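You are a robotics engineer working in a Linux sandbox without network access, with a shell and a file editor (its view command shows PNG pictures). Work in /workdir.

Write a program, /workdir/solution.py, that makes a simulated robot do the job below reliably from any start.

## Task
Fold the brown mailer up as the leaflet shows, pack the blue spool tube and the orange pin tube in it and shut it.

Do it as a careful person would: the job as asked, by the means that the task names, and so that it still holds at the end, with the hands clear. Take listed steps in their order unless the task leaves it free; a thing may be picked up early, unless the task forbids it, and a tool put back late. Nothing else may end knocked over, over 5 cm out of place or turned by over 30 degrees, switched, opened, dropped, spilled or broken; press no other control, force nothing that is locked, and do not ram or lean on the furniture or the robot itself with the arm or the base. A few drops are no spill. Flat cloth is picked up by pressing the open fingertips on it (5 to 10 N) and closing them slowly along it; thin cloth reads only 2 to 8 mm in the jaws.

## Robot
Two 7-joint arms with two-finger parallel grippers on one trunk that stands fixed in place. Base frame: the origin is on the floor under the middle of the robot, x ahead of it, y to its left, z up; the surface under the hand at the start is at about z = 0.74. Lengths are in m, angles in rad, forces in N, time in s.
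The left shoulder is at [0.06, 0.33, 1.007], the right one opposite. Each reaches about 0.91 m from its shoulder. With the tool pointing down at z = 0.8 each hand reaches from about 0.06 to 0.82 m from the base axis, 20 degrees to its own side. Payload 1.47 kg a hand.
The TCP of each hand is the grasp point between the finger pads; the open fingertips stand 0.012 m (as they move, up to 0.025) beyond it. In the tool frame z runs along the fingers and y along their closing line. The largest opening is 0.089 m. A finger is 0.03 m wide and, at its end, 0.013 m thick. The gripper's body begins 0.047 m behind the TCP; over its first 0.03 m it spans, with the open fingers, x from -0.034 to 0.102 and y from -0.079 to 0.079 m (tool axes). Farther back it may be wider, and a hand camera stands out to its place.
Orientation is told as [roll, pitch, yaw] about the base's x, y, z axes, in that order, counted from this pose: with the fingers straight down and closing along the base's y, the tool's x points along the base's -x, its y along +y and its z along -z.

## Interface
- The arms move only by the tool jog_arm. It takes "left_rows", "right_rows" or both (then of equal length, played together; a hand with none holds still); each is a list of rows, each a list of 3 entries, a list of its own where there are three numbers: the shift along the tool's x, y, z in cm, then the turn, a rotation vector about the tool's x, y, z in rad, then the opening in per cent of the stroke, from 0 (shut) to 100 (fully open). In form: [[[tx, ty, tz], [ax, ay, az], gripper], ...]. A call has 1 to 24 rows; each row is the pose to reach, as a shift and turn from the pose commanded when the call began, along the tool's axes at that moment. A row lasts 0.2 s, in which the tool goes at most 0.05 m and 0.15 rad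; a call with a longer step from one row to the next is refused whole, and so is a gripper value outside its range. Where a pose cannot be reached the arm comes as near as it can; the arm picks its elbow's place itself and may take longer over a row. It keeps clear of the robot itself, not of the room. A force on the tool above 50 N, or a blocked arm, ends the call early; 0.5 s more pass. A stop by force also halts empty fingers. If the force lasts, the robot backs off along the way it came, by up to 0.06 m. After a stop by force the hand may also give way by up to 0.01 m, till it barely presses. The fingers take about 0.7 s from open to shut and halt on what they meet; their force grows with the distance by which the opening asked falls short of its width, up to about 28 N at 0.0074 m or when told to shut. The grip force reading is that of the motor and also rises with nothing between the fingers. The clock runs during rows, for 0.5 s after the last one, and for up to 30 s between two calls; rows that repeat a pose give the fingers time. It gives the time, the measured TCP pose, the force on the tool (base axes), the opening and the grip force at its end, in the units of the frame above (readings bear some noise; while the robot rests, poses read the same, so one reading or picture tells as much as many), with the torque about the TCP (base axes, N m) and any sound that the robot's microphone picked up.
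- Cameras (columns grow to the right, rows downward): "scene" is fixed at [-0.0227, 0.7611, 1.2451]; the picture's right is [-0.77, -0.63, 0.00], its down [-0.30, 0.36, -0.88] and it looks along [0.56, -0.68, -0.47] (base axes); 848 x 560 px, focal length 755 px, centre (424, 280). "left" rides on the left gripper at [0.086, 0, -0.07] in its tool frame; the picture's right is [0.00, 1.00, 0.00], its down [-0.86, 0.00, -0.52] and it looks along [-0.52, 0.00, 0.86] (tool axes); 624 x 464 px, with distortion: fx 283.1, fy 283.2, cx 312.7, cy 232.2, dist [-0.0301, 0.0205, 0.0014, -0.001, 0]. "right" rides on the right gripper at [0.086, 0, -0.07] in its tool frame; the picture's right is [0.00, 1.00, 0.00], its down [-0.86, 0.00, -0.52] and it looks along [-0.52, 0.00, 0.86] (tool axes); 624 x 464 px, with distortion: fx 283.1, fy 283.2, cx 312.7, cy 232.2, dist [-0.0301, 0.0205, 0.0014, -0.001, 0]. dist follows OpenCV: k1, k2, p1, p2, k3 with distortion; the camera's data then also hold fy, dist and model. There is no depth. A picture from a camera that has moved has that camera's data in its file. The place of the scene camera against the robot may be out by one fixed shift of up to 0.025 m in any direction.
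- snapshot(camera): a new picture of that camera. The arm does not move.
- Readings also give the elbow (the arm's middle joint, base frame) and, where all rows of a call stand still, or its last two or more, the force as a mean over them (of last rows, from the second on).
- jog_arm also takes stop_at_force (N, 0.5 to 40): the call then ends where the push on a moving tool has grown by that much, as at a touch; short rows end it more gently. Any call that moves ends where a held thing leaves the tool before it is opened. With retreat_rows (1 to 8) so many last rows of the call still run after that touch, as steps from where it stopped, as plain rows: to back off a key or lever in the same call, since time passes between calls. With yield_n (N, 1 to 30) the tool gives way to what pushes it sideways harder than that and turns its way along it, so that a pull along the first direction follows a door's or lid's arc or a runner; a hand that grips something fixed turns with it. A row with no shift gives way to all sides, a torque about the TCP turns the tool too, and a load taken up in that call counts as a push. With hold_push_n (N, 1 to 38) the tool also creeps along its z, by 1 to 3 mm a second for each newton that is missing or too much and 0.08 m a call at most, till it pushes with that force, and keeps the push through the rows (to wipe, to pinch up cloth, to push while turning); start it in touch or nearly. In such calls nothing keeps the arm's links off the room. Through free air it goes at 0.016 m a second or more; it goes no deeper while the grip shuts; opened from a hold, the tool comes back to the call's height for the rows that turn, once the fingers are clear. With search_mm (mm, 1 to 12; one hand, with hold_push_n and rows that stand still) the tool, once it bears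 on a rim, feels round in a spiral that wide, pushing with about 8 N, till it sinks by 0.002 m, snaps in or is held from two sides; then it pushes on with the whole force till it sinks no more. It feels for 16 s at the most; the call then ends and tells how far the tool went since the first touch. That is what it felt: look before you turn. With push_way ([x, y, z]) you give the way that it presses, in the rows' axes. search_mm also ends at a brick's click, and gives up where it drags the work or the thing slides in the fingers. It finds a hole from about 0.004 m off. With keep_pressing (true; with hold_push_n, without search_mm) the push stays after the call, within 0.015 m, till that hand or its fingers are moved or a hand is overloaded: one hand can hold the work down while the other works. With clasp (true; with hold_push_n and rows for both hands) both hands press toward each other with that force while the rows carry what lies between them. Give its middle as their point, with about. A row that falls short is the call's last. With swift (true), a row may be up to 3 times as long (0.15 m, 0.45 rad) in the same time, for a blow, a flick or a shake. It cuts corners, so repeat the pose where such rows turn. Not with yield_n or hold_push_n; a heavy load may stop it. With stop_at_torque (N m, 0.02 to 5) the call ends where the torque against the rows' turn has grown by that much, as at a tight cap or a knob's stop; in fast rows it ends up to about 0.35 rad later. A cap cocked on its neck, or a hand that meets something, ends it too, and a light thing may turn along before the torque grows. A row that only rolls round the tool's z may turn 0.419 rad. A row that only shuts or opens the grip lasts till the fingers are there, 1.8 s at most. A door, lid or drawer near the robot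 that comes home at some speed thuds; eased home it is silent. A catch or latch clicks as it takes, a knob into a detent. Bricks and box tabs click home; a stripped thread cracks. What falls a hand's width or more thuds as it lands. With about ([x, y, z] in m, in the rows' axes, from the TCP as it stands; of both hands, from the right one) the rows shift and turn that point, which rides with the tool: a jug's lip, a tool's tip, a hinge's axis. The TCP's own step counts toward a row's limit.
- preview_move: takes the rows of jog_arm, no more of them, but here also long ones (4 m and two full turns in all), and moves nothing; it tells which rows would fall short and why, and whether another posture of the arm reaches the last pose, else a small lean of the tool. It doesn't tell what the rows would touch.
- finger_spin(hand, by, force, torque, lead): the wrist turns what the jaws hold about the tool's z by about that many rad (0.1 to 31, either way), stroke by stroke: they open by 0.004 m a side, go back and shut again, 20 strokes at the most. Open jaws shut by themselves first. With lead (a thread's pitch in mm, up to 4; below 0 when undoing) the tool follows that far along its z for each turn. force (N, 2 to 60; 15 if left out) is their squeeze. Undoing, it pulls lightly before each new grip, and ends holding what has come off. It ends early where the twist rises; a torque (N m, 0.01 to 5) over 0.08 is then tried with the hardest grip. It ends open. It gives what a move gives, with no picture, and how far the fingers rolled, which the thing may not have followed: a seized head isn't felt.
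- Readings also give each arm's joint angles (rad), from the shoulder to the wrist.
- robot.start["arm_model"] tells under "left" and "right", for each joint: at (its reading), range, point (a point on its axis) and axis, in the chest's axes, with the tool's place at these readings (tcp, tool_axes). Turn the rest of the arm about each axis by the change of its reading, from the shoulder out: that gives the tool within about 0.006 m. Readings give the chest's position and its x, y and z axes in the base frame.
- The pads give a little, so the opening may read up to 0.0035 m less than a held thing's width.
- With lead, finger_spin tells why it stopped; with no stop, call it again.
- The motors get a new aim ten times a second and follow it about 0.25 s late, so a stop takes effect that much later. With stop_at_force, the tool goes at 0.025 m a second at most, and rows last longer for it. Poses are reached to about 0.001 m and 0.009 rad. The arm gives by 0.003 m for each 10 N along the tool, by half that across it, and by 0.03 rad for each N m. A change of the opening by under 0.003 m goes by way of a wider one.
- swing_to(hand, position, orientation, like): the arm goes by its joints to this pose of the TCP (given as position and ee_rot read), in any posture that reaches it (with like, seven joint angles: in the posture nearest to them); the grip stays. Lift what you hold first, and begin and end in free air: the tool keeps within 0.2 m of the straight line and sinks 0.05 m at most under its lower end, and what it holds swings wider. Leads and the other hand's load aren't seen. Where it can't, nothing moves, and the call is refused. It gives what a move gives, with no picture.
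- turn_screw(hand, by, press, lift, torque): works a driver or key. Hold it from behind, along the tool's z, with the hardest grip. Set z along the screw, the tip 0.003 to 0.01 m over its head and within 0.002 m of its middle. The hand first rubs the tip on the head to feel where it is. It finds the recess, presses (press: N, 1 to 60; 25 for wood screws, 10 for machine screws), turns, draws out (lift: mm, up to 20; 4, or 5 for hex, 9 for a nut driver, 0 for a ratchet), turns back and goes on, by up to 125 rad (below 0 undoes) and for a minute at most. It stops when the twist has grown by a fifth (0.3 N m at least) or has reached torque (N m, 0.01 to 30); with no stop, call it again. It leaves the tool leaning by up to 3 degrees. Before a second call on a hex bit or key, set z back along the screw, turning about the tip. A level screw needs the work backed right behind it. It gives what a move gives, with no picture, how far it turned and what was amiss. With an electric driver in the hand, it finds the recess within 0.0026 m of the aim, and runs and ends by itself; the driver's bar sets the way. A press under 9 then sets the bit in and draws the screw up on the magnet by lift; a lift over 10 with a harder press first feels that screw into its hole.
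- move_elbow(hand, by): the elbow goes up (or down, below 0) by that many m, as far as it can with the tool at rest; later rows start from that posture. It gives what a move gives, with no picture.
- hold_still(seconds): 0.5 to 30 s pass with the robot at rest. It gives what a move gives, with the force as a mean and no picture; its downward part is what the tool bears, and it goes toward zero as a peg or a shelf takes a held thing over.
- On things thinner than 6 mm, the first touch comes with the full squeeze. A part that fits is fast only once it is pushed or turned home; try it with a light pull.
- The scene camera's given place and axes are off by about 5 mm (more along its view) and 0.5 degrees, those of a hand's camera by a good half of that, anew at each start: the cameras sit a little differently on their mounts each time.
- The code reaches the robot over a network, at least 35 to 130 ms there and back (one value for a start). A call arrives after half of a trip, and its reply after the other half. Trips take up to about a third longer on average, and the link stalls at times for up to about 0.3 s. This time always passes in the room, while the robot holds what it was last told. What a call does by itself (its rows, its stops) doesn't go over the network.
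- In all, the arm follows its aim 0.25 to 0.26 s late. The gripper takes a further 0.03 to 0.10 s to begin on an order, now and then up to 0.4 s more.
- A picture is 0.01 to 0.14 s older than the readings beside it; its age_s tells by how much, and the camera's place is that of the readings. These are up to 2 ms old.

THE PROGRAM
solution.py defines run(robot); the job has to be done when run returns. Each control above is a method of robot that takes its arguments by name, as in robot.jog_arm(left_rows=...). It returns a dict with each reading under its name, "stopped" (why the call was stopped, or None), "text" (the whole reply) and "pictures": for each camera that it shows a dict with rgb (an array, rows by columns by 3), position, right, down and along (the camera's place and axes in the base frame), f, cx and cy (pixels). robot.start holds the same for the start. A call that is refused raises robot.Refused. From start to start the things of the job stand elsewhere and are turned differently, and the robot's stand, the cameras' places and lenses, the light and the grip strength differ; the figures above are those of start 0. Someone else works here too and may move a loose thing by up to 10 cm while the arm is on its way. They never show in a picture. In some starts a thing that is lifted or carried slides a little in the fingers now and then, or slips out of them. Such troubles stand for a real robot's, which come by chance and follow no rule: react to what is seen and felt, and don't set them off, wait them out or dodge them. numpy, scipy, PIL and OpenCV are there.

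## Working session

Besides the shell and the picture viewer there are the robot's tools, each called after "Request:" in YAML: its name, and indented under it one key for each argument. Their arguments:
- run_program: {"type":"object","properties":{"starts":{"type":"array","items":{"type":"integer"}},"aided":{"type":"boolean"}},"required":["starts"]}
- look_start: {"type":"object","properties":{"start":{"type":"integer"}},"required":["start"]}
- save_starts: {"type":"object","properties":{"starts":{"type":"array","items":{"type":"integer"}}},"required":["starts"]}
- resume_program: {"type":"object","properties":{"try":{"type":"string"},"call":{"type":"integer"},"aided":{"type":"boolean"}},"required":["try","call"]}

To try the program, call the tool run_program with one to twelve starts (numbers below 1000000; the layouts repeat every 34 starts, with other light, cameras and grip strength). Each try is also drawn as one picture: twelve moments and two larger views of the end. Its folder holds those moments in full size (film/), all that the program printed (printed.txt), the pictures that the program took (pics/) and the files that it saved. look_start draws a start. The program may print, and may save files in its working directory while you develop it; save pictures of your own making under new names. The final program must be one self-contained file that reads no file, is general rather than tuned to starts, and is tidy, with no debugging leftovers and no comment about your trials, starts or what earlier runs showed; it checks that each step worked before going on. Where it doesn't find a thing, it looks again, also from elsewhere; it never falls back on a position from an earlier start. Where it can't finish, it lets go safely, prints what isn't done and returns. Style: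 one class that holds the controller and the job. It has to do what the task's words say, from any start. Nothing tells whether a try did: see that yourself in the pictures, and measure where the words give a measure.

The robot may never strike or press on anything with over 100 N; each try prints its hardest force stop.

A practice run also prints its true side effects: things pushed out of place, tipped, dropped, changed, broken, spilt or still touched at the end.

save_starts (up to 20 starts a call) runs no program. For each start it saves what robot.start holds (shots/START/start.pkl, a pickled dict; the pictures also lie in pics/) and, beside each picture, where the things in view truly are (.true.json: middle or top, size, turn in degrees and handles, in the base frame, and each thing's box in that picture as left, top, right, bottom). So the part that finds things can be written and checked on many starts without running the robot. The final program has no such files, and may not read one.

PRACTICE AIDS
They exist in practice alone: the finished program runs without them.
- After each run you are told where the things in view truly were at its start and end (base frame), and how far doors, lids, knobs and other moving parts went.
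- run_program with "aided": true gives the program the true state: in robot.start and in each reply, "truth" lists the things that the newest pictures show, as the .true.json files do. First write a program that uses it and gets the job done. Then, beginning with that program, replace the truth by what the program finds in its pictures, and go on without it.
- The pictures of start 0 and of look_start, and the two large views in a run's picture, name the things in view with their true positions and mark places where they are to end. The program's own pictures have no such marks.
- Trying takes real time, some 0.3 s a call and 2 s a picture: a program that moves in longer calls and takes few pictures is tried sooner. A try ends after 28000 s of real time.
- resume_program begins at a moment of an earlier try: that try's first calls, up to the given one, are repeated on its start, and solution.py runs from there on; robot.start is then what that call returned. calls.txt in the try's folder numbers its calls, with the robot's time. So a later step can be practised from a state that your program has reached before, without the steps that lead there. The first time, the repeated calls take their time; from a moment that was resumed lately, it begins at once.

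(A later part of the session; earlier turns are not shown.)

```bash
cd /workdir && cat core1.py
```

```text
import numpy as np,time
T0=time.time()
from scipy.spatial.transform import Rotation as Rot
R0=np.diag([-1.,1.,-1.])
def rv(v): return Rot.from_rotvec(np.asarray(v,float)).as_matrix()
def Rx(d): return rv([np.radians(d),0,0])
def Ry(d): return rv([0,np.radians(d),0])
def Rz(d): return rv([0,0,np.radians(d)])
def V(*a): return np.array(a,float)
def sin(d): return np.sin(np.radians(d))
def cos(d): return np.cos(np.radians(d))
def tipz(gap): return 12+55*(np.sqrt(1-((gap/2-8.94)/55)**2)-0.7643)
def rot(lean,spin): return rv(np.radians([-lean[1],lean[0],0]))@Rz(spin-180)@R0
def P(tip,lean,spin,gap=0,off=(0,0,0)):
    """pose vector: finger tip (mm), lean of the body (deg, x and y), camera azimuth, gap (mm)"""
    return np.r_[V(*tip)-rot(lean,spin)@V(*off),lean,spin,gap]
W=Rz(90)
H=('left','right')
np.set_printoptions(suppress=True,linewidth=200)
_f=open('log.txt','w')
def print(*a):
    _f.write(' '.join(str(x) for x in a)+'\n');_f.flush()
_q=open('q.txt','w')
LO=np.array([-3.054,-2.024,-3.054,-0.052,-3.054,-1.658,-3.054]);HI=np.array([3.054,2.059,3.054,3.159,3.054,3.106,3.054])
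OFF=np.array([[0,0,0],[0,0,0],[0,0,.293],[.0525,0,0],[-.0775,0,.3425],[0,0,0],[-.076,0,.097]])
def rz(a):c,s=np.cos(a),np.sin(a);return np.array([[c,-s,0],[s,c,0],[0,0,1.]])
def ry(a):c,s=np.cos(a),np.sin(a);return np.array([[c,0,s],[0,1.,0],[-s,0,c]])
def fk(h,q):
    sg=-1 if h=='left' else 1
    p=np.array([.06,-.33*sg,1.007]);R=np.eye(3);P=[];A=[];Rs=[]
    for j in range(7):
        p=p+R@OFF[j];P.append(p)
        A.append(R[:,1] if j%2 else R[:,2]*sg)
        R=R@(ry(q[j]) if j%2 else rz(sg*q[j]));Rs.append(R)
    return p+R[:,2]*.1498,R@np.diag([-1.,-1,1]),np.array(P),np.array(A),Rs
def ik(h,p,R,q,n=60,k=0.3):
    q=np.array(q,float)
    for i in range(n):
        t,Q,P,A,_=fk(h,q)
        e=np.r_[p-t,0.3*Rot.from_matrix(R@Q.T).as_rotvec()]
        J=np.vstack([np.cross(A,t-P).T,0.3*A.T])
        Ji=J.T@np.linalg.inv(J@J.T+1e-5*np.eye(6))
        g=np.zeros(7);g[2]=-q[2]*k
        d=Ji@e+(np.eye(7)-Ji@J)@g
        d*=min(1,0.3/(abs(d).max()+1e-9));q=np.clip(q+d,LO,HI)
        if abs(d).max()<2e-4:break
    t,Q,P,A,_=fk(h,q)
    return q,np.linalg.norm(p-t)+0.3*Rot.from_matrix(R@Q.T).magnitude()
class Stop(Exception):pass
class C:
    def __init__(s,robot):
        s.r=robot;s.st=robot.start;s.A={};s.at={};s.T={};s.truth(s.st);s.o=V(0,0,0);s.yaw=0
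        for h,k in zip(H,(1,-1)):
            q=s.st[h+'_joint angles'];d=W@(V(*s.st[h+'_position'])-V(.06,.33*k,0))
            s.at[h]=s.meas(h,np.degrees(np.arctan2(d[1],d[0])+k*q[6]))
            if s.at[h][6]<2:s.at[h][6]=0
        for h,a in (AT or {}).items():s.at[h]=V(*a)
        _q.write(repr({'t':s.st['t'],'rows':{h:[s.at[h].tolist()] for h in H}})+'\n')
    def truth(s,st):
        t=st.get('truth') or []
        if isinstance(t,dict):t=t.get('things',[])
        new={x['name'].replace('brown mailer ',''):x for x in t};s.T.update(new);return new
    def where(s,n='brown mailer'):
        m=s.T[n];return W@(V(*m['centre'])-V(0,0,.74))*1000,(m['yaw']+270)%360-180
    def frame(s):
        s.o,s.yaw=s.where();s.o[2]=0
    def snap(s,cam='scene',tag=''):
        r=s.r.snapshot(camera=cam);n=s.truth(r)
        ab=lambda k:''.join(w[0] for w in k.split())
        m=n.get('brown mailer')
        if m:p,y=s.where();m=np.round(Rz(-s.yaw)@(p-s.o)),y-s.yaw,m.get('tilt')
        print('  SNAP',tag,cam[0],m,' '.join(f"{ab(k)}={x['now']:.0f}" for k,x in sorted(n.items()) if 'now' in x and abs(x['now'])>1.5))
        return r
    def meas(s,h,near=None):
        R=W@Rot.from_euler('xyz',s.st[h+'_ee_rot']).as_matrix()@R0;gap=min(88.8,1000*s.st[h+'_finger_gap'])
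        p=W@(V(*s.st[h+'_position'])-V(0,0,.74))*1000+R[:,2]*tipz(gap)
        u=-R[:,2];n=np.hypot(u[0],u[1]);lean=u[:2]/max(n,1e-9)*np.degrees(np.arctan2(n,u[2]))
        x=rv(np.radians([lean[1],-lean[0],0]))@R[:,0];near=s.at[h][5] if near is None else near
        return np.r_[p,lean,near+(np.degrees(np.arctan2(x[1],x[0]))-near+180)%360-180,gap]
    def world(s,a):
        M=Rz(s.yaw);return np.r_[s.o+M@a[:3],M[:2,:2]@a[3:5],a[5]+s.yaw,a[6]]
    def local(s,a):
        M=Rz(-s.yaw);return np.r_[M@(a[:3]-s.o),M[:2,:2]@a[3:5],a[5]-s.yaw,a[6]]
    def now(s,h): return s.local(s.meas(h))
    def cmd(s,h): return s.local(s.at[h])
    def F(s,h): return Rz(-s.yaw)@W@V(*s.st[h+'_wrist_force'])
    def show(s,tag='',H=H):
        print(tag,'t',s.st['t'],f'({time.time()-T0:.0f})',' | '.join(f"{h[0]} {np.round(s.now(h)[:3],1)} F{np.round(s.F(h),1)}"+(f" gap{s.now(h)[6]:.1f}" if s.now(h)[6]>.8 else '') for h in H),(s.st['stopped'] or '')[:40],s.st.get('sound') or '')
    def tcp(s,a):
        R=rot(a[3:5],a[5]);return a[:3]-R[:,2]*tipz(a[6]),R
    def rows(s,h,L):
        p,R=s.tcp(s.at[h]);out=[]
        for a in L:
            q,Q=s.tcp(a);out.append([(R.T@(q-p)/10).tolist(),Rot.from_matrix(R.T@Q).as_rotvec().tolist(),float(np.clip(a[6]/.888,0,100))])
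        return out
    def go(s,left=None,right=None,v=40,w=7.5,hold=0,soft=False,free=False,**kw):
        ways={h:[s.world(a) for a in (x if isinstance(x,list) else [x])] for h,x in (('left',left),('right',right)) if x is not None}
        rows={h:[] for h in ways};last={h:s.at[h] for h in ways}
        for i in range(max(map(len,ways.values()))):
            nxt={h:x[min(i,len(x)-1)] for h,x in ways.items()};k=1
            for h in ways:
                (p,R),(q,Q)=s.tcp(last[h]),s.tcp(nxt[h]);d=nxt[h]-last[h]
                k=max(k,int(max(np.linalg.norm(q-p)/v,np.linalg.norm(d[:3])/v,(np.linalg.norm(d[3:5])**2+d[5]**2)**.5/w,abs(d[6])/25))+1)
            for h in ways:rows[h]+=[last[h]+(nxt[h]-last[h])*j/k for j in range(1,k+1)]
            last=nxt
        for h in ways: rows[h]+=[rows[h][-1]]*hold
        for a in range(0,len(rows[h]),24):
            s.st=s.r.jog_arm(**{h+'_rows':s.rows(h,rows[h][a:a+24]) for h in ways},**kw)
            for h in ways:s.at[h]=rows[h][a:a+24][-1]
            _q.write(repr({'t':s.st['t'],'rows':{h:np.round(rows[h][a:a+24],2).tolist() for h in ways},'q':{h:list(s.st[h+'_joint angles']) for h in H},'el':{h:list(s.st[h+'_elbow']) for h in H}})+'\n');_q.flush()
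            extra=[l for l in s.st['text'].split('\n') if not l.startswith(('t:','left_','right_','chest','left joints','right joints','hardest','stops so'))]
            if extra: print('   >>',[e[:170] for e in extra])
            short=any('out of reach' in e for e in extra)
            if 'hold_push_n' in kw or s.st['stopped'] or short:
                for h in ways:s.at[h]=np.r_[s.meas(h)[:6],s.at[h][6]]
                _q.write(repr({'t':s.st['t'],'rows':{h:[s.at[h].tolist()] for h in ways}})+'\n')
            if s.st['stopped'] or short:
                if not soft:s.show('STOP');s.snap();raise Stop
                return s.st['stopped'] or 'short'
    def posture(s,h,a):
        p,R=s.tcp(a);p=W.T@p/1000+V(0,0,.74);R=W.T@R;k=1 if h=='left' else -1
        d=W@(p-V(.06,.33*k,0));c=np.degrees(np.arctan2(d[1],d[0]))
        return (p,R)+ik(h,p,R,[k*np.radians(c-90),0,0,2,0,1.,k*np.radians(a[5]-c)],k=.3)
    def swing(s,h,a):
        a=s.world(a);a[6]=s.at[h][6];p,R,q,e=s.posture(h,a);t=s.st['t']
        s.st=s.r.swing_to(hand=h,position=p.tolist(),orientation=Rot.from_matrix(R@R0).as_euler('xyz').tolist(),like=q.tolist());s.at[h]=a
        _q.write(repr({'t':s.st['t'],'rows':{h:[a.tolist()]}})+'\n')
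        if abs(s.meas(h)-a)[:6].max()>1.5 or s.st['stopped']:print('  swing',h,np.round(s.meas(h)-a,1),s.st['stopped'])
def run(robot):
    s=C(robot)
    try:job(s)
    except Stop:pass
def touch(pt,n,lean,spin,gap=0,deep=0):
    """pose with the finger tips against the plane through pt with normal n"""
    R=rot(lean,spin);m=R.T@V(*n);G=gap/2
    d=14.2*abs(m[0])+max((G+7)*abs(m[1]),(G+12.7)*abs(m[1])+5*m[2])
    return np.r_[V(*pt)+V(*n)*(d-deep),lean,spin,gap]
def up(a,z): return a+V(0,0,z,0,0,0,0)
def by(a,x=0,y=0,z=0): return a+V(x,y,z,0,0,0,0)
```

```bash
cd /workdir && cat steps.py
```

```text
UP=(0,0,1)
def drag(s,X,Y):
    for it in range(3):
        s.frame();e=V(X,Y,0)-s.o
        if np.linalg.norm(e)<3 and abs(s.yaw)<1.5:break
        L,R=P((-120,0,3),(0,0),90),P((120,0,3),(0,0),90)
        s.go(up(L,12),up(R,12),hold=1)
        s.go(up(L,-6),up(R,-6),v=6,hold=1)
        s.o=s.o+1.2*e;s.yaw*=-0.2
        s.go(up(L,-6),up(R,-6),v=8,w=2.5,hold=1);s.go(up(L,25),up(R,25));s.snap('left','drag')
    s.frame()
def hook(pivot,L,a,d,x=35,lean=27,bite=0):
    u,n,f=V(0,-cos(a),sin(a)),V(0,-sin(a),-cos(a)),V(0,-sin(lean),cos(lean))
    E=V(x,pivot,1.5)+(L-bite)*u+1.5*n
    return P(E-d*(f if a<90-lean else u),(0,-lean),270,off=(-14.2,0,0))
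def wait(s,t): s.st=s.r.hold_still(seconds=t)
def B1(s):
    Hd=touch((15,88,3),UP,(0,22),90);h0=hook(51.5,161.4,0,14)
    s.A={};s.go([up(Hd,40),up(Hd,8)],[by(h0,0,-12,50),by(h0,0,-12,0)],hold=1)
    s.go(up(Hd,-10),v=6,hold=1);s.show('hold')
    s.go(right=hook(51.5,161.4,0,14,bite=3),v=6,hold=1);s.show('bite')
    for A in ((5,10,15,20,30),(40,50,62,75,88,100)):
        s.A={'plate':A[-1]};s.go(right=[hook(51.5,161.4,a,min(28,14+max(0,a-15)*.4),bite=3) for a in A],v=20,hold=1);s.show(A[-1]);s.snap('right')
    wait(s,4)
    s.A={'plate':45};s.go(right=[hook(51.5,161.4,a,28) for a in (85,70,55,42)]+[by(hook(51.5,161.4,42,28),0,-35,0)]);s.snap('right','rel')
def B2(s):
    Hd=s.cmd('left');R=s.cmd('right')
    at=lambda a:touch(V(-15,51.5-33*cos(a)+1.5*sin(a),1.5+33*sin(a)+1.5*cos(a)),(0,sin(a),cos(a)),(0,a*.45),90)
    s.go([up(Hd,25),by(at(48),0,6,6)],[by(R,0,-20,0)]);s.snap('left')
    s.A={'bw':45};s.go([at(a) for a in (48,36,24,12,0)],v=8);s.go(up(at(0),-7),v=6,hold=1);s.show('down');s.snap('left')
def F(s):
    s.frame();hk=lambda a,d=14,bite=0:hook(-51.5,58.4,a,d,x=38+max(0,a-90)*.15,lean=27+max(0,a-90)*.22,bite=bite);h0=hk(0)
    s.go(right=[by(h0,0,-15,50),by(h0,0,-12,0)],hold=1)
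    s.go(right=hk(0,bite=5),v=6,hold=1);s.show('bite')
    s.go(right=[hk(a,bite=max(0,6-a/10)) for a in (10,20,30,45,60)],v=12);s.show(60);s.snap('right');s.frame()
    s.A={'bw':45,'fw':140};s.go(right=[hk(a,12) for a in (75,90,105,120,135,144)],v=12,hold=2);s.show('over');s.snap('right');wait(s,8);s.show()
    s.A={'bw':45,'fw':85};s.go(right=[hk(a) for a in (120,95,78)]+[by(hk(78),0,-10,10),by(hk(78),30,-10,50)]);s.snap('right','rel')
def back(a,L,d=0,x=0,lean=0):
    u,n=V(0,cos(a),sin(a)),V(0,sin(a),-cos(a))
    return P(V(x,51.5,1.5)+L*u+1.5*n-d*(V(0,sin(lean),cos(lean)) if a<90-lean else u),(0,lean),90,off=(-14.2,0,0))
def B3(s):
    s.frame();Hd=touch((170,-5,3),UP,(15,0),0);L=s.cmd('left');st=by(back(46,210.5,52,-35,-4),0,14)
    s.go([up(L,110),P((-35,120,185),(0,-10),90),up(st,78)-V(0,0,0,0,8,0,0)],up(s.cmd('right'),40))
    s.swing('right',P((170,-15,110),(15,0),0));s.go(st,up(Hd,8),hold=1)
    s.go(None,up(Hd,-7),v=6,hold=1);s.show('hold');s.snap('left')
    s.A={'bw':112,'fw':85};s.go([back(a,210.5,56,-35+(a-44)*.7,-4+max(0,a-62)*.23) for a in (46,52,62,74,80,90,100,114)],v=25,hold=1);s.show(114);s.snap('right')
    bk=lambda a,L:back(a,L,0,15,8)
    s.go([bk(117,120),bk(120,70)],v=15,hold=1);s.show('slid');s.snap('right')
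    s.A={'bw':141,'fw':85};s.go([bk(a,70) for a in (128,136,148)],v=8,hold=2);s.show('over');s.snap('right');wait(s,8);s.show()
    s.A={'bw':85,'fw':85};s.go([bk(125,70),bk(112,80),bk(108,150),bk(92,150),by(bk(92,150),0,30,10),by(bk(92,150),0,30,85)]);s.snap('right','rel')
def mir(a,k):
    """pose written for the left side, for side k (-1 left, +1 right)"""
    return a if k<0 else V(-a[0],a[1],a[2],-a[3],a[4],180-a[5],a[6])
def side(s,k,work=None,help=None,**kw):
    m=lambda x:None if x is None else [mir(a,k) for a in (x if isinstance(x,list) else [x])]
    return s.go(*((m(work),m(help)) if k<0 else (m(help),m(work))),**kw)
def cur(s,k): return mir(s.cmd(H[k>0]),k),mir(s.cmd(H[k<0]),k)

def grip(x=45,z=16,gap=0,y=0,out=0): return P((x,-51.5+y-z*sin(out),z),(12,-out),0,gap)
def pinchF(s,k):
    w,h=cur(s,k);o=grip(gap=36,y=-3);a=by(o,13,0,62)
    side(s,k,[by(w,-120,0,5),P((-230,20,130),(-10,0),170)] if k<0 else None,[up(h,70),up(a,15)] if k<0 else up(a,15));side(s,k,None,[a,o],hold=1)
    side(s,k,None,[grip(gap=20,y=-2),grip()],v=5,hold=3);s.show('pinched');side(s,k,None,up(grip(),-4),v=6,hold=2);s.show('pressed');s.snap(H[k<0]);s.frame()
def ear(e,h,r,a):
    u,n=V(0,cos(a),sin(a)),V(0,sin(a),-cos(a));d=V(-cos(e),0,0)-sin(e)*n;m=V(-sin(e),0,0)+cos(e)*n
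    return V(-85,51.5,1.5)+h*u+r*d+1.5*m,m
def bear(e,h,r,lean,spin,a=85): return touch(*ear(e,h,r,a),lean,spin)
def earB(s,k):
    def at(e):
        I=lambda v:np.interp(e,(0,30,55,90,125),v)
        lean=(I((-36,-42,-36,-40,-44)),I((24,4,-8,-17,-17)));spin=I((186,212,205,180,180))
        if e>40:return bear(e,I((0,0,16,23,26)),I((0,0,42,37,37)),lean,spin,I((0,0,90,86,86)))
        return P(ear(e,I((17,16,16,0,0)),43,I((85,88,88,0,0)))[0],lean,spin,off=(14.2,-12.7,-5))
    st=by(at(0),0,12)
    side(s,k,[by(st,-45,0,60),by(st,-25,0,5),st],hold=1,free=True);s.show('free')
    for A in ((0,10,20),(30,),(40,55),(70,85,100),(116,)):
        s.A['lbe' if k<0 else 'rbe']=A[-1];side(s,k,[at(a) for a in A],v=15,hold=3);s.show(A[-1]);s.snap(H[k<0])
    s.A['lbe' if k<0 else 'rbe']=62
    side(s,k,[at(a) for a in (100,80,62)]+[by(at(62),-30,0,30)]);s.snap(H[k<0],'rel')
def earB2(s,k):
    at=lambda e:bear(e,13,27,(1,np.interp(e,(60,120),(-26,-21))),-75)
    st=by(at(62),-8,-4)
    side(s,k,P((-190,-10,120),(0,0),180));swing(s,k,P((-170,-10,110),(0,-10),-75))
    side(s,k,[by(st,-5,-25,60),st],hold=1,free=True);s.show('free')
    for A in ((70,90,110),(130,145,158)):
        s.A['lbe' if k<0 else 'rbe']=A[-1];side(s,k,[at(a) for a in A],v=12,hold=3);s.show(A[-1]);s.snap(H[k<0])
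    wait(s,5);s.A['lbe' if k<0 else 'rbe']=88
    side(s,k,[at(a) for a in (130,105,85)]+[by(at(85),-10,0,0),by(at(85),-12,-25,60)]);s.snap(H[k<0],'rel')
def repush(s,k):
    at=lambda y:P((-122,y+8,112),(-22,0),0)
    side(s,k,[P((-190,10,110),(-5,-8),-40),P((-190,95,120),(-22,0),0),at(95)],free=True);s.A['bw']=92
    side(s,k,at(54),v=15,hold=3);s.show('pushed');s.snap(H[k<0]);s.A['bw']=86
    side(s,k,[at(80),P((-200,90,120),(-22,0),0),P((-200,0,120),(-10,0),0)]);s.snap(H[k<0],'rel')
def earF(s,k):
    def at(a,r=30):
        u,n=V(-cos(a),sin(a),0),V(-sin(a),-cos(a),0)
        return touch(V(-85,-52,34)+r*u+1.5*n,n,(-14,np.interp(a,(20,90),(0,-15))),175)
    st=by(at(0),0,-14);w,h=cur(s,k)
    swing(s,k,P((-190,-30,110),(-10,0),175))
    side(s,k,[up(st,50),st],hold=1);s.show('free')
    for A in ((0,20,40),(60,80,100),(120,140,158)):
        s.A['lfe' if k<0 else 'rfe']=A[-1];side(s,k,[at(a) for a in A],v=15,hold=3);s.show(A[-1]);s.snap(H[k<0])
    s.A['lfe' if k<0 else 'rfe']=85
    side(s,k,[at(a) for a in (135,110,85,70)]+[by(at(70),-20,-10,45)]);s.snap(H[k<0],'rel')
def swing(s,k,a,help=False): s.swing(H[(k>0)!=help],mir(a,k))
def flap(a,d=0,lean=35,bite=0,y=-22,L=123.3,tilt=0):
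    u,n,f=V(-cos(a),0,sin(a)),V(-sin(a),0,-cos(a)),V(-sin(lean),0,cos(lean))
    E=V(-88.3,y,1.5)+(L-bite)*u+1.5*n
    return P(E-d*(f if a<90-lean else u),(-lean,tilt),0,off=(14.2,0,0))
def rolled(a,t,x):
    p=V(x,0,0);return np.r_[p+Ry(t)@(a[:3]-p),a[3]+t,a[4:]]
def S1(s,k):
    s.frame();st=up(flap(0,15,bite=4),33);n='l' if k<0 else 'r';hi=rolled(grip(),*((5.3,212) if k<0 else (7.5,88)))
    side(s,k,P((-190,-30,110),(-10,0),175));swing(s,k,P((-220,-10,100),(-20,0),0))
    side(s,k,[by(st,-20,10,50),by(st,-25)],[grip(),hi],hold=1);s.show('lifted');s.snap(H[k<0])
    side(s,k,st,v=8,hold=1);s.show('bite');s.A[n+'o']=40
    side(s,k,[flap(25,15,bite=5),flap(35,15,bite=5),flap(40,17,bite=5)],[(grip()+hi)/2,grip(),up(grip(),-4)],v=8,hold=4);s.show(40);s.snap(H[k<0]);s.A[n+'o']=90
    side(s,k,[flap(a,20,bite=3) for a in (50,60,75,85,96)],v=20,hold=8);s.show(90);s.snap(H[k<0]);s.A[n+'o']=45
    side(s,k,[flap(a,20) for a in (70,50,42)]+[by(flap(42,20),-12,0,0)]);s.snap(H[k<0],'rel')
def roll(a,f,d=16,y=-4):
    """inner finger behind the inner wall's end; outer wall at a, top folded by f"""
    dr=lambda t:V(-cos(t),0,sin(t));n=V(-sin(a+f),0,-cos(a+f));sp=np.interp(a+f,(46,90,180),(-52,-62,-82));gap=np.interp(f,(30,90),(30,62))
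    E=V(-88.3,y,1.5)+59*dr(a)+6.7*dr(a+f/2)+57.6*dr(a+f)+1.5*n
    p=touch(E-d*dr(a+f),n,(0,0),sp) if a+f>=90 else touch(E-V(0,0,d),(-1,0,0),(0,0),sp)
    return gp(by(p,gap/2*sin(sp),-gap/2*cos(sp)),gap)
def jaw(z,gap,y=-8,x=-89.5): return P((x+gap/2,y,z),(0,0),-90,gap)
def gp(a,g): return np.r_[a[:6],g]
def S2(s,k):
    s.frame();st=by(roll(46,0,d=24),-18);n='l' if k<0 else 'r'
    side(s,k,[by(st,-5),st],free=True);s.A[n+'o']=90
    side(s,k,[roll(46,0,d=24),roll(60,0,d=21),roll(75,0,d=18),roll(90,0)],v=20,hold=3);s.show('up');s.snap(H[k<0]);s.A[n+'t']=45
    side(s,k,[roll(91,f) for f in (15,30,45)],v=12,hold=3);s.show(45);s.snap(H[k<0]);s.A[n+'t']=90
    side(s,k,[roll(91,f) for f in (60,75,90)],v=12,hold=3);s.show(90);s.snap(H[k<0]);s.A[n+'i']=45
    S3(s,k)
def S3(s,k):
    n='l' if k<0 else 'r'
    side(s,k,[jaw(44,54,x=-93),jaw(27,43)],v=8,hold=3);s.show(135);s.snap(H[k<0]);s.A[n+'i']=90
    side(s,k,[jaw(19,32),jaw(18,26)],v=4,hold=3);s.show(160);s.snap(H[k<0])
    side(s,k,[jaw(19,18),jaw(20,10),gp(jaw(20,10),0)],v=3,hold=4);s.show(180);s.snap(H[k<0])
    side(s,k,gp(jaw(20,10),5.5),hold=4);s.show('eased');print(s.st[H[k>0]+'_grip_force'])
    for z in (10,5):
        side(s,k,gp(jaw(z,10),5.5),v=4,hold=2);s.show(z);s.snap(H[k<0])
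    side(s,k,[gp(jaw(16,10),5.5),gp(jaw(16,10),24),gp(jaw(76,10),24)]);s.snap(H[k<0],'rel')
    a=P((-84,-8,62),(0,0),-90)
    side(s,k,[up(a,14),up(a,8)],hold=2)
    for z in (-3,-8):
        side(s,k,up(a,z),v=3,hold=2);s.show(z);s.snap(H[k<0])
    side(s,k,up(a,40),hold=1);s.snap(H[k<0],'done')
def swap(s):
    """right hand lets go of the front wall, left takes it"""
    s.go(P((-100,-30,150),(0,0),-70),[grip(gap=30),by(grip(gap=30),13,0,70),P((200,-20,130),(10,0),0)]);s.snap('right','free');s.frame()
    swing(s,1,by(grip(),30,-30,130),True)
    pinchF(s,1)
def pose(tip,R,gap,near):
    u=-R[:,2];n=np.hypot(u[0],u[1]);lean=u[:2]/max(n,1e-9)*np.degrees(np.arctan2(n,u[2]));x=rv(np.radians([lean[1],-lean[0],0]))@R[:,0]
    return np.r_[tip,lean,near+(np.degrees(np.arctan2(x[1],x[0]))-near+180)%360-180,gap]
BOX=dict(fw=90,bw=90,lfe=90,rfe=90,lbe=90,rbe=90,lo=90,lt=90,li=90,ro=90,rt=90,ri=90)
def shift(s,X,Y):
    s.A=dict(BOX);s.go(right=P((190,-20,170),(0,0),270));s.swing('right',P((230,0,200),(0,0),90))
    g=mir(grip(),1);s.frame();s.go(up(g,2));s.o=V(X,Y,0);s.yaw=0;s.go(up(g,2),v=12);s.go(up(g,-1),hold=1)
    s.go([gp(g,30),by(gp(g,30),-13,0,70),P((-170,-30,170),(0,0),180,30)]);s.snap('scene','free');s.frame()
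def pick(s,h,name,L,end):
    p,y=s.where(name);p=Rz(-s.yaw)@(p-s.o);mid=53 if h=='left' else 127;y=y-s.yaw+90*end
    sp=(y-mid+90)%180-90+mid;g=88.8 if end else 55;a=P((p[0],p[1],10),(0,0),sp,g)
    s.swing(h,up(a,120));s.go(**{h:[up(a,40),a]},v=20,hold=1);s.show('at')
    s.go(**{h:gp(a,L-8)},hold=4);s.show('grip');print(s.st[h+'_grip_force']);s.go(**{h:up(gp(a,L-8),130)});s.show('lift');s.snap(h)
def tubes(s):
    pick(s,'left','blue spool tube',26,0)
    at=lambda z,y=10,t=24,g=18:P((0,y+3*sin(t),z),(0,-t),0,g)
    s.swing('left',P((-120,-40,150),(0,-15),0));s.go([at(110,-18),at(70,-8)],hold=1,free=True);s.snap('right')
    for z in (50,35,27):s.go(at(z,10-(z-27)*.42),v=8,hold=2);s.show(z);s.snap('right');s.snap('scene')
    s.go(at(27,g=33),hold=3);s.show('open');s.go([at(70,-8,g=33),at(110,-25,g=33),P((-220,-50,170),(0,0),0)],v=20);s.snap('scene','blue');s.frame();print(s.where('blue spool tube'))
    pick(s,'right','orange pin tube',82,1)
    at=lambda z,g=74:P((0,-24,z),(0,-4),270,g)
    s.swing('right',P((150,-40,150),(0,0),270));s.go(right=[by(at(100),0,-6),by(at(70),0,-3)],hold=1,free=True)
    for z in (30,15):s.go(right=at(z),v=10,hold=2);s.show(z)
    s.go(right=at(15,88.8),hold=3);s.go(right=[by(at(100,88.8),0,-6),P((200,-40,170),(0,0),270)],v=20);s.snap('scene','orange');s.snap('right');s.frame();print(s.where('orange pin tube'),s.where('blue spool tube'),s.o)
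def hi(gap=0,y=0): return P((30,-51.5+y,36),(5,0),0,gap)
def pinchH(s,k):
    swing(s,k,P((110,-60,150),(5,0),0),True)
    side(s,k,None,[by(hi(30),5,0,45),hi(30)],hold=1,free=True);side(s,k,None,[hi(15),hi()],v=5,hold=3);side(s,k,None,up(hi(),-3),v=6,hold=2);s.show('pinched');s.snap(H[k<0]);s.frame()
def unpinch(s,k): side(s,k,None,[hi(22),by(hi(22),3,0,30),by(hi(22),10,-45,40),P((190,-90,150),(0,0),0)],free=True)
def wing(s,k):
    n='lw' if k<0 else 'rw'
    def at(w):
        I=lambda v:np.interp(w,(0,30,60,90,130,165),v)
        m=V(-sin(w),cos(w),0);p=V(-77,51.5,60.6+I((47,47,50,52,55,55)))+I((45,45,40,38,38,38))*V(-cos(w),-sin(w),0)+1.5*m
        lean=(I((-28,-34,-36,-40,-45,-45)),I((18,4,-6,-12,-18,-24)));spin=I((186,210,200,185,180,180))
        return P(p,lean,spin,off=(14.2,-12.7,-5)) if w<=30 else touch(p,m,lean,spin)
    st=by(at(0),0,12);swing(s,k,P((-200,40,150),(-15,0),180))
    side(s,k,[by(st,-50,0,10),st],hold=1,free=True);s.show('free')
    for A in ((0,10,20,30),(45,60,75,90),(110,130,145,160)):
        s.A[n]=A[-1];side(s,k,[at(a) for a in A],v=15,hold=2);s.show(A[-1]);s.snap(H[k<0]);s.snap('scene')
    wait(s,5);s.A[n]=90
    side(s,k,[at(a) for a in (135,110,88)]+[by(at(88),-60,0,30)]);s.snap('scene','rel');s.snap(H[k<0])
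def tuck(s):
    def at(b,gap=0,x=-56):
        M=Rx(b)@Ry(-80);return pose(V(x,51.5,160)+Rx(b)@V(0,0,28),M@R0,gap,180-b*.85)
    s.swing('left',by(at(0,x=-125),0,0,15));s.go([at(0,30,-110),at(0,30)],hold=1,free=True);s.go([at(0,15),at(0)],v=5,hold=3);s.show('pinched')
    for A in ((10,20,30),(45,60,72)):
        s.A['tuck']=A[-1];s.go([at(b) for b in A],w=4,hold=2);s.show(A[-1]);s.snap('scene')
    s.A['tuck']=38;s.go([at(55),at(40),at(40,24),at(40,24,-125)]);s.snap('scene','rel')
def onflap(psi,b,r,x=25):
    g=psi-b;n=V(0,sin(g),cos(g));return V(x,51.5-99.4*cos(psi)-r*cos(g),60.6+99.4*sin(psi)+r*sin(g))+1.5*n,n
def press(z=0): return P((97,-15,62.9+z),(20,0),0)
def close(s):
    unpinch(s,-1);s.frame()
    s.go(right=[by(press(),10,0,30),press(6)],hold=1,free=True);tuckin(s)
def tuckin(s):
    s.go(right=press(-11),v=5,hold=2);s.show('hold');s.snap('right');s.frame()
    def fix(p,b,r=37):
        lean=(-12,np.interp(p-b,(-85,-48,5,55),(-19,-12,4,14)));R=rot(lean,180);n=onflap(p,b,0)[1];m=R.T@n
        pt=onflap(p,b,r+7 if m[1]>0 else r,26)[0]+n*14.2*abs(m[0])+(7*R[:,1] if m[1]>0 else 0)
        N=V(0,sin(p),cos(p));g=(N@(V(0,51.5,60.6)-pt)+np.interp(p,(28,38),(0,2))+14.2*abs(N@R[:,0]))/(N@R[:,1]) if p<55 else 56
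        return P(pt,lean,180,g,off=(0,-g/2,0))
    def top(p,d,g,ly):
        N=V(0,sin(p),cos(p));lean=(-12,ly)
        return P(V(26,51.5-d*cos(p),60.6+d*sin(p))+N*(1.5+14.2*abs(N@rot(lean,180)[:,0])),lean,180,g,off=(0,g/2,0))
    s.swing('left',P((-60,40,260),(-10,0),180));s.go([up(fix(90,35),45),up(fix(90,35),10)],hold=1,free=True)
    for A in (((90,35),(88,45),(87,55)),((87,65),(86,75),(85,85)),((75,85),(62,85),(50,85),(38,86)),((36,98),(35,111)),((31,112,36),(27,112,34)),((22,110,27),(16,103,18))):
        s.A.update(lid=90-A[-1][0],tuck=A[-1][1]);s.go([fix(*a) for a in A],v=8,hold=2);s.show(A[-1]);s.snap('scene')
    a=s.cmd('left');d=np.linalg.norm((a[:3]+rot(a[3:5],180)[:,1]*a[6]/2-V(26,51.5,60.6))[1:]);print(d,a)
    for A in (((15,d,52,-15),),((8,d,52,-8),),((0,d,52,-2),),((-4,d,52,0),),((-7,d,52,0),)):
        s.A.update(lid=min(90,90-A[-1][0]),tuck=90+max(0,A[-1][0])*.6);s.go([top(*a) for a in A],v=6,hold=2);s.show(A[-1][0]);s.snap('scene')
    wait(s,6);s.go(up(top(0,d,52,0),60),v=8);s.snap('scene','off');s.go(right=up(s.cmd('right'),40));s.go(P((-200,0,200),(0,0),180),P((200,0,200),(0,0),0));s.snap('scene','shut');wait(s,20);s.snap('scene','later')
def lid(s):
    pinchH(s,1);wing(s,1);side(s,1,P((-200,0,170),(-10,0),180));unpinch(s,1);s.snap('scene');s.frame()
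    pinchH(s,-1);wing(s,-1);tuck(s);close(s)
```

```bash
cd /workdir && cat geo.py && cat dry.py && cat rect.py && cat mk.py && cat lg.sh && cat mont.py && cat j.py && ls runs && ls shots/0 shots/0/pics
```

```text
import numpy as np,cv2,itertools
from scipy.spatial import ConvexHull
from scipy.spatial.transform import Rotation as Rot
import kin
R0=np.diag([-1.,1.,-1.])
def rv(v): return Rot.from_rotvec(np.asarray(v,float)).as_matrix()
def Rx(d): return rv([np.radians(d),0,0])
def Ry(d): return rv([0,np.radians(d),0])
def Rz(d): return rv([0,0,np.radians(d)])
def V(*a): return np.array(a,float)
def tipz(g):
    c=(g/100*0.0888/2-0.00894)/0.055
    return 12+55*(np.sqrt(1-c*c)-0.7643)
def tool(az,tilt,spin):
    a=np.radians(az)
    return rv(V(-np.sin(a),np.cos(a),0)*np.radians(tilt))@Rz(spin-180)@R0
def bx(x,y,z): return np.array(list(itertools.product(x,y,z)),float)
def cyl(r,z): return np.array([[r*np.cos(a),r*np.sin(a),h] for a in np.arange(0,6.28,.5236) for h in z])
class Part:
    def __init__(s,name,v,step=6):
        s.name=name;h=ConvexHull(v);s.v=v;s.tri=v[h.simplices];s.n=h.equations[:,:3];s.eq=np.unique(np.round(h.equations,4),axis=0)
        P=[]
        for a,b,c in s.tri:
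            n=int(max(np.linalg.norm(a-b),np.linalg.norm(b-c),np.linalg.norm(a-c))/step)+1
            P+=[a+(b-a)*i/n+(c-a)*j/n for i in range(n+1) for j in range(n+1-i)]
        P=np.array(P);s.p=P[np.unique(np.round(P/(step*.7)),axis=0,return_index=True)[1]];s.p=np.vstack([s.p,v])
    def sd(s,P): return (P@s.eq[:,:3].T+s.eq[:,3]).max(1)
_H={}
def hand(g):
    g=round(g)
    if g in _H:return _H[g]
    G=g*.444;t=tipz(g);L=[]
    for k in (1,-1):
        m=V(1,k,1)
        L.append(Part('tip',np.vstack([bx((-14.2,14.2),(G,G+7),(t,)),bx((-14.2,14.2),(G,G+12.7),(t-5,t-38))])*m,4))
        L.append(Part('finger',np.vstack([bx((-14,14),(G+2,G+12.7),(t-14,)),bx((-14,14),(G+6,G+34),(t-62,))])*m))
        L.append(Part('knuckle',np.array([[x,y,z] for x in(-7,7) for y,z in((50,-95),(50,-75),(66,-47),(76,-47),(87,-72))],float)*m))
    L.append(Part('body',np.vstack([bx((-26,26),(-50,50),(-47,)),bx((-33,33),(-52,52),(-90,)),cyl(40,(-150,)),bx((-20,20),(-48,48),(-146,))]),8))
    L.append(Part('cam',bx((-14,14),(-14,14),(-24,2))@Ry(-31).T+V(86,0,-70)))
    L.append(Part('brk',np.vstack([bx((36,),(-5,5),(-128,-116)),bx((86,),(-5,5),(-92,-80))])))
    L.append(Part('motor',bx((-58,-30),(-22,22),(-125,-80)),8))
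    L.append(Part('wrist',cyl(42,(-150,-285)),12))
    _H[g]=L;return L
def pose(tip,R,g=0,off=(0,0,0)): return V(*tip)-R@(V(*off)+V(0,0,tipz(g))),R,g
def hpts(ps,skip=()):
    p,R,g=ps;return np.vstack([q.p for q in hand(g) if q.name not in skip])@R.T+p
def dist(ps,P,skip=()):
    p,R,g=ps;Q=(P-p)@R
    return min((q.sd(Q).min(),q.name) for q in hand(g) if q.name not in skip)
def hh(a,b): return max(dist(a,hpts(b)),dist(b,hpts(a)))
EAR=[(0,3),(45,3),(49,6.5),(49,39.5),(19,57),(0,58.4)]
WING=[(0,1.5),(14,4.5),(29,13),(43,27),(52,44),(52,75),(0,93)]
def panels(A):
    """name -> (3D polygon, normal); A: angles fw,bw,lid,tuck,lfe,rfe,lbe,rbe,lw,rw,lo,lt,li,ro,rt,ri"""
    a=lambda k:A.get(k,0);out={}
    def add(n,o,R,poly): out[n]=(np.array([[x,y,0] for x,y in poly])@R.T+o,R[:,2])
    add('base',V(0,0,1.5),np.eye(3),[(-88,-51.5),(88,-51.5),(88,51.5),(-88,51.5)])
    for n,k in (('f',-1),('b',1)):
        o=V(0,51.5*k,1.5);R=Rx(k*a(n+'w'))
        add(n+'w',o,R,[(-85,0),(85,0),(85,58.4*k),(-85,58.4*k)])
        for m,j in (('l',-1),('r',1)):
            add(m+n+'e',o+R@V(85*j,0,0),R@Ry(-j*a(m+n+'e')),[(u*j,h*k) for u,h in EAR])
    o=o+R@V(0,59.1,0);R=R@Rx(a('lid'));add('lid',o,R,[(-77,0),(77,0),(77,99.4),(-77,99.4)])
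    for m,j in (('l',-1),('r',1)): add(m+'w',o+R@V(77*j,0,0),R@Ry(-j*a(m+'w')),[(u*j,h) for u,h in WING])
    add('tuck',o+R@V(0,99.4,0),R@Rx(a('tuck')),[(-73.5,0),(73.5,0),(73.5,30),(66,46),(52,52),(-52,52),(-66,46),(-73.5,30)])
    for m,j in (('l',-1),('r',1)):
        o=V(88.3*j,0,1.5);R=np.eye(3)
        for n,L,w in (('o',59,52),('t',6.7,50),('i',57.6,48)):
            R=R@Ry(-j*a(m+n));add(m+n,o,R,[(0,-w),(L*j,-w),(L*j,w),(0,w)]);o=o+R@V(L*j,0,0)
    return out
def ppts(poly,step=5):
    P=[];c=poly.mean(0)
    for a,b in zip(poly,np.roll(poly,-1,0)):
        n=int(max(np.linalg.norm(a-b),np.linalg.norm(a-c))/step)+1
        P+=[a+(b-a)*i/n+(c-a)*j/n for i in range(n+1) for j in range(0,n+1-i,2)]
    return np.array(P)
def clear(ps,A,skip=(),touch=(),lim=8):
    """list of (distance, panel, part) under lim; panels in touch ignore finger tips"""
    r=[]
    for n,(poly,nz) in panels(A).items():
        if n in skip:continue
        d,q=dist(ps,ppts(poly),('tip',) if n in touch else ())
        if d-1.5<lim:r.append((round(d-1.5,1),n,q))
    z=hpts(ps,('tip',))[:,2].min()
    if z<lim:r.append((round(z,1),'table',''))
    return sorted(r)
def draw(A,hands,views=((-90,0),(0,0),(-90,89),(-60,30)),sc=1.1,W=440,cen=(0,0,70)):
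    ims=[]
    for az,el in views:
        e=Rz(az)@Ry(-el)@V(1,0,0);r=Rz(az)@V(0,1,0);u=np.cross(e,r);F=[]
        for n,(poly,nz) in panels(A).items():F.append((poly,V(90,140,190)*(.55+.45*abs(nz@V(.3,-.5,.8))),1))
        for i,(p,R,g) in enumerate(hands):
            for q in hand(g):
                for t,n in zip(q.tri,q.n):
                    if (R@n)@e>0:F.append((t@R.T+p,(V(230,230,230) if q.name in('body','wrist') else V(110,110,110))*V(1,1-.15*i,1)*(.6+.4*(R@n)@e),0))
        im=np.full((W,W,3),255,'u1')
        for poly,c,ln in sorted(F,key=lambda f:(f[0]@e).mean()):
            q=poly-V(*cen);uv=np.stack([W/2+q@r*sc,W/2-q@u*sc],1).astype('i4')
            cv2.fillPoly(im,[uv],c.tolist())
            if ln:cv2.polylines(im,[uv],True,(0,0,0),1)
        ims.append(im)
    return np.hstack(ims)
def rot(lean,spin): return rv(np.radians([-lean[1],lean[0],0]))@Rz(spin-180)@R0
def P(tip,lean,spin,gap=0,off=(0,0,0)): return np.r_[V(*tip)-rot(lean,spin)@V(*off),lean,spin,gap]
def ps(a):
    R=rot(a[3:5],a[5]);g=a[6]/.888;return a[:3]-R[:,2]*tipz(g),R,g
import sys,numpy as np,geo,cv2,builtins
src=open('core1.py').read().replace("_f=open('log.txt','w')","import sys;_f=sys.stdout").replace("open('q.txt','w')","None")+open('steps.py').read()
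AT=None;exec(src)
def out(*a):
    t=' '.join(map(str,a)).replace('l[]','').replace('r[]','').replace('(','').replace(')','')
    if len(t.strip())>3:print(' '.join(t.split()))
import os;YS=eval(os.environ.get("YS","(412,480)"))
def unpose(p,R,gap):
    R=W@R;p=W@(p-V(0,0,.74))*1000+R[:,2]*tipz(gap)
    u=-R[:,2];n=np.hypot(u[0],u[1]);lean=u[:2]/max(n,1e-9)*np.degrees(np.arctan2(n,u[2]));x=rv(np.radians([lean[1],-lean[0],0]))@R[:,0]
    return np.r_[p,lean,np.degrees(np.arctan2(x[1],x[0])),gap]
def segd(a,b,c,d):
    u=np.linspace(0,1,8)[:,None];return np.linalg.norm((a+(b-a)*u)[:,None]-(c+(d-c)*u)[None],axis=2).min()
class D(C):
    def __init__(s,L,R,A={}):
        s.o=V(0,0,0);s.yaw=0;s.at={'left':L,'right':R};s.A=dict(A);s.n=0;s.ims=[];s.T={};s.st={'text':'','t':0,'left_grip_force':'','right_grip_force':''};s.pic=();s.tag=''
        s.q={(h,Y):s.posture(h,by(s.at[h],X0,Y))[2] for h in H for Y in YS}
    def frame(s):pass
    def snap(s,*a,**k):pass
    def show(s,tag='',*a):s.tag=tag;s.verbose and print(f'-- {s.n} {tag}')
    verbose=False
    def meas(s,h,near=None):return s.at[h]
    def F(s,h):return V(0,0,0)
    def check(s,h,Y,w):
        q=s.q[h,Y];Pj=fk(h,q)[2];m=np.minimum(q-LO,HI-q);j=m.argmin()
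        if m[j]<.2:w[h[0],Y,'q%d'%(j+1)]=min(w.get((h[0],Y,'q%d'%(j+1)),9),round(m[j],2))
        y=Pj[3:,1].min()
        if h=='right' and y<-.38:w['r',Y,'wall']=min(w.get(('r',Y,'wall'),9),round(y,2))
        y=Pj[3,1]*(1 if h=='left' else -1)
        if y<.17:w[h[0],Y,'in']=min(w.get((h[0],Y,'in'),9),round(y,2))
        A,B=fk('left',s.q['left',Y])[2],fk('right',s.q['right',Y])[2]
        d=min(segd(A[i],A[k],B[j],B[l]) for i,k in((3,4),(5,6)) for j,l in((3,4),(5,6)))
        if d<.13:w['arms',Y,'']=min(w.get(('arms',Y,''),9),round(d,2))
    def arm(s,h,a,Y,w):
        p,R=s.tcp(a);p=W.T@(p+V(X0,Y,0))/1000+V(0,0,.74);R=W.T@R
        q,e=ik(h,p,R,s.q[h,Y],k=0,n=8)
        if e>.002:w[h[0],Y,'REACH']=max(w.get((h[0],Y,'REACH'),0),round(e*1000))
        if e>.02:q=s.posture(h,by(a,X0,Y))[2]
        s.q[h,Y]=q;s.check(h,Y,w)
    def box(s,h,a,lim=5):
        A=dict(s.A);p=geo.ps(a)
        if 'plate' in A:A['bw']=A['plate'];M=Rx(-A['plate']);c=V(0,51.5,1.5);p=(M.T@(p[0]-c)+c,M.T@p[1],p[2])
        return [x for x in geo.clear(p,A,touch=list(geo.panels(A)),lim=lim) if not(x[1]=='table' and ('plate' in A or x[0]>0 or a[1]<-95)) and not(x[2]=='finger' and x[0]>0)][:3]
    def report(s,hh,bx,w):
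        s.n+=1;fn=next(f for f in (sys._getframe(i+1).f_code.co_name for i in (2,3,4)) if f not in('side','go','swing'))
        t=' '.join([f'hh {hh[0]:.0f} {hh[1]}' if hh[0]<20 else '']+[h[0]+str(b) for h,b in bx.items() if b]+[f'{k[0]}{k[1]}{k[2]}={v}' for k,v in w.items()]).replace("'",'').replace('np.float64','')
        if t.strip():out(s.n,fn,t)
        if s.n in s.pic:s.ims.append(geo.draw(s.A,[geo.ps(s.at[h]) for h in H],W=380,sc=.85));cv2.imwrite('view/m.png',np.vstack(s.ims))
    def swing(s,h,a):
        a=a.copy();a[6]=s.at[h][6];w={};hh=(99,'');bx=[];o=H[h=='left']
        for Y in YS:
            q0=s.q[h,Y];p,R,q1,e=s.posture(h,by(a,X0,Y))
            if e>.002:w[h[0],Y,'REACH']=round(e*1000)
            for u in np.arange(1,11)/10:
                s.q[h,Y]=q0+(q1-q0)*u;s.check(h,Y,w);b=by(unpose(*fk(h,s.q[h,Y])[:2],a[6]),-X0,-Y)
                hh=min(hh,geo.hh(geo.ps(b),geo.ps(s.at[o])));bx+=s.box(h,b,15)
                if geo.hpts(geo.ps(b))[:,2].min()<10:bx.append((b[2].round(),'LOW',''))
        s.at[h]=a;s.report(hh,{h:sorted(bx)[:2]},w)
    def go(s,left=None,right=None,free=False,**kw):
        ways={h:(x if isinstance(x,list) else [x]) for h,x in (('left',left),('right',right)) if x is not None};hh=(99,'');w={};bx={h:[] for h in ways}
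        for i in range(max(map(len,ways.values()))):
            old=dict(s.at)
            for h,x in ways.items():s.at[h]=x[min(i,len(x)-1)]
            n=int(max(max(np.linalg.norm((s.at[h]-old[h])[:3])/25,np.linalg.norm((s.at[h]-old[h])[3:6])/10) for h in H))+1
            for u in np.arange(1,n+1)/n:
                a={h:old[h]+(s.at[h]-old[h])*u for h in H}
                if np.linalg.norm((a['left']-a['right'])[:3])<330:hh=min(hh,geo.hh(geo.ps(a['left']),geo.ps(a['right'])))
                for h in ways:
                    for Y in YS:s.arm(h,a[h],Y,w)
                    if free:bx[h]+=s.box(h,a[h])
        s.report(hh,{h:sorted(set(bx.get(h,[])+s.box(h,s.at[h])))[:3] for h in H if h in ways},w)
X0=int(os.environ.get("X0",-40))
def wait(s,t):pass
exec(sys.argv[1])
import cv2,json,numpy as np
def load(f):
    c=json.load(open(f.replace('.png','.json'))); c['bgr']=cv2.imread(f); return c
def proj(c,P):
    P=np.asarray(P,float)-np.array(c['position'])
    z=P@np.array(c['along']);x=P@np.array(c['right'])/z;y=P@np.array(c['down'])/z
    if 'dist' in c:
        k1,k2,p1,p2,k3=c['dist'];r2=x*x+y*y;s=1+k1*r2+k2*r2*r2+k3*r2**3
        x,y=x*s+2*p1*x*y+p2*(r2+2*x*x),y*s+p1*(r2+2*y*y)+2*p2*x*y
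    return np.stack([c['f']*x+c['cx'],c.get('fy',c['f'])*y+c['cy']],-1),z
def ortho(c,cen,yaw,xr,yr,z,res):
    xs=np.arange(xr[0],xr[1],res);ys=np.arange(yr[1],yr[0],-res)
    X,Y=np.meshgrid(xs,ys);a=np.radians(yaw)
    P=np.stack([cen[0]+X*np.cos(a)-Y*np.sin(a),cen[1]+X*np.sin(a)+Y*np.cos(a),X*0+z],-1)
    uv,d=proj(c,P);uv[d<0.01]=-10
    return cv2.remap(c['bgr'],uv[...,0].astype('f4'),uv[...,1].astype('f4'),cv2.INTER_CUBIC)
"""mk.py [run call]: build solution.py; with run+call the commanded poses of that moment are baked in"""
import sys,re,os
from numpy import array
import numpy as np
pre='AT=None\n'
if len(sys.argv)>2:
    run=[d for d in os.listdir('runs') if d.startswith(sys.argv[1])][0];call=int(sys.argv[2])
    t=[float(l.split()[1]) for l in open(f'runs/{run}/calls.txt') if l.split()[0]==str(call)][0];at={}
    for l in open(f'runs/{run}/q.txt'):
        d=eval(l)
        if d['t']<=t+.06:
            for h,r in d['rows'].items():at[h]=r[-1]
    pre=f'AT={at}\n';print(run,t,at)
open('solution.py','w').write(pre+open('core1.py').read()+open('steps.py').read()+open('j.py').read())
#!/bin/bash
# compact log of the newest run (or $1)
d=${1:-$(ls -dt runs/* | head -1)}
sed -e "s/ \(fw\|bw\|lbe\|lfe\|rbe\|rfe\|low\|row\|liw\|riw\|lwt\|rwt\)=\(89\|90\)//g" -e 's/array(//g; s/\.,/,/g; s/\.\]/]/g; s/np.float64//g; s/  */ /g; s/ ([0-9]*) / /; s/\[ /[/g' $d/log.txt | cut -c1-220 | awk '/^ SNAP/{printf "%s\n",$0;next}{print}'
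import sys,cv2,numpy as np
# mont.py cols scale [crop x0,y0,x1,y1|-] files...
cols=int(sys.argv[1]);sc=float(sys.argv[2]);crop=sys.argv[3];fs=sys.argv[4:]
ims=[]
for f in fs:
    a=cv2.imread(f)
    if crop!='-' and a.shape[1]>700:
        x0,y0,x1,y1=map(int,crop.split(','));a=a[y0:y1,x0:x1]
    a=cv2.resize(a,None,fx=sc,fy=sc,interpolation=cv2.INTER_CUBIC if sc>1 else cv2.INTER_AREA)
    a=(255*(a/255.)**0.7).astype('u1')
    cv2.putText(a,f.split('/')[-1][:-4],(3,14),0,0.5,(0,255,255),1);ims.append(a)
h=max(a.shape[0] for a in ims);w=max(a.shape[1] for a in ims)
out=np.zeros((h*((len(ims)+cols-1)//cols),w*cols,3),'u1')
for i,a in enumerate(ims): out[i//cols*h:i//cols*h+a.shape[0],i%cols*w:i%cols*w+a.shape[1]]=a
cv2.imwrite('/workdir/view/m.png',out)
def job(s):
    s.snap('right');s.frame();tuckin(s)
003_start0
004_start14
005_start25
006_start19
006_start25
007_start19
008_start19
009_start19
010_start19
011_start19
012_start14
013_start19
014_start19
015_start19
016_start19
017_start19
018_start19
019_start19
020_start25
021_start0
022_start25
023_start25
024_start25
025_start25
026_start25
027_start25
028_start25
029_start25
030_start25
031_start25
032_start25
033_start25
034_start25
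035_start25
036_start25
037_start25
038_start25
039_start25
040_start25
041_start25
shots/0:
pics
start.pkl

shots/0/pics:
000_left.json
000_left.png
000_left.true.json
000_right.json
000_right.png
000_right.true.json
000_scene.json
000_scene.png
000_scene.true.json
```

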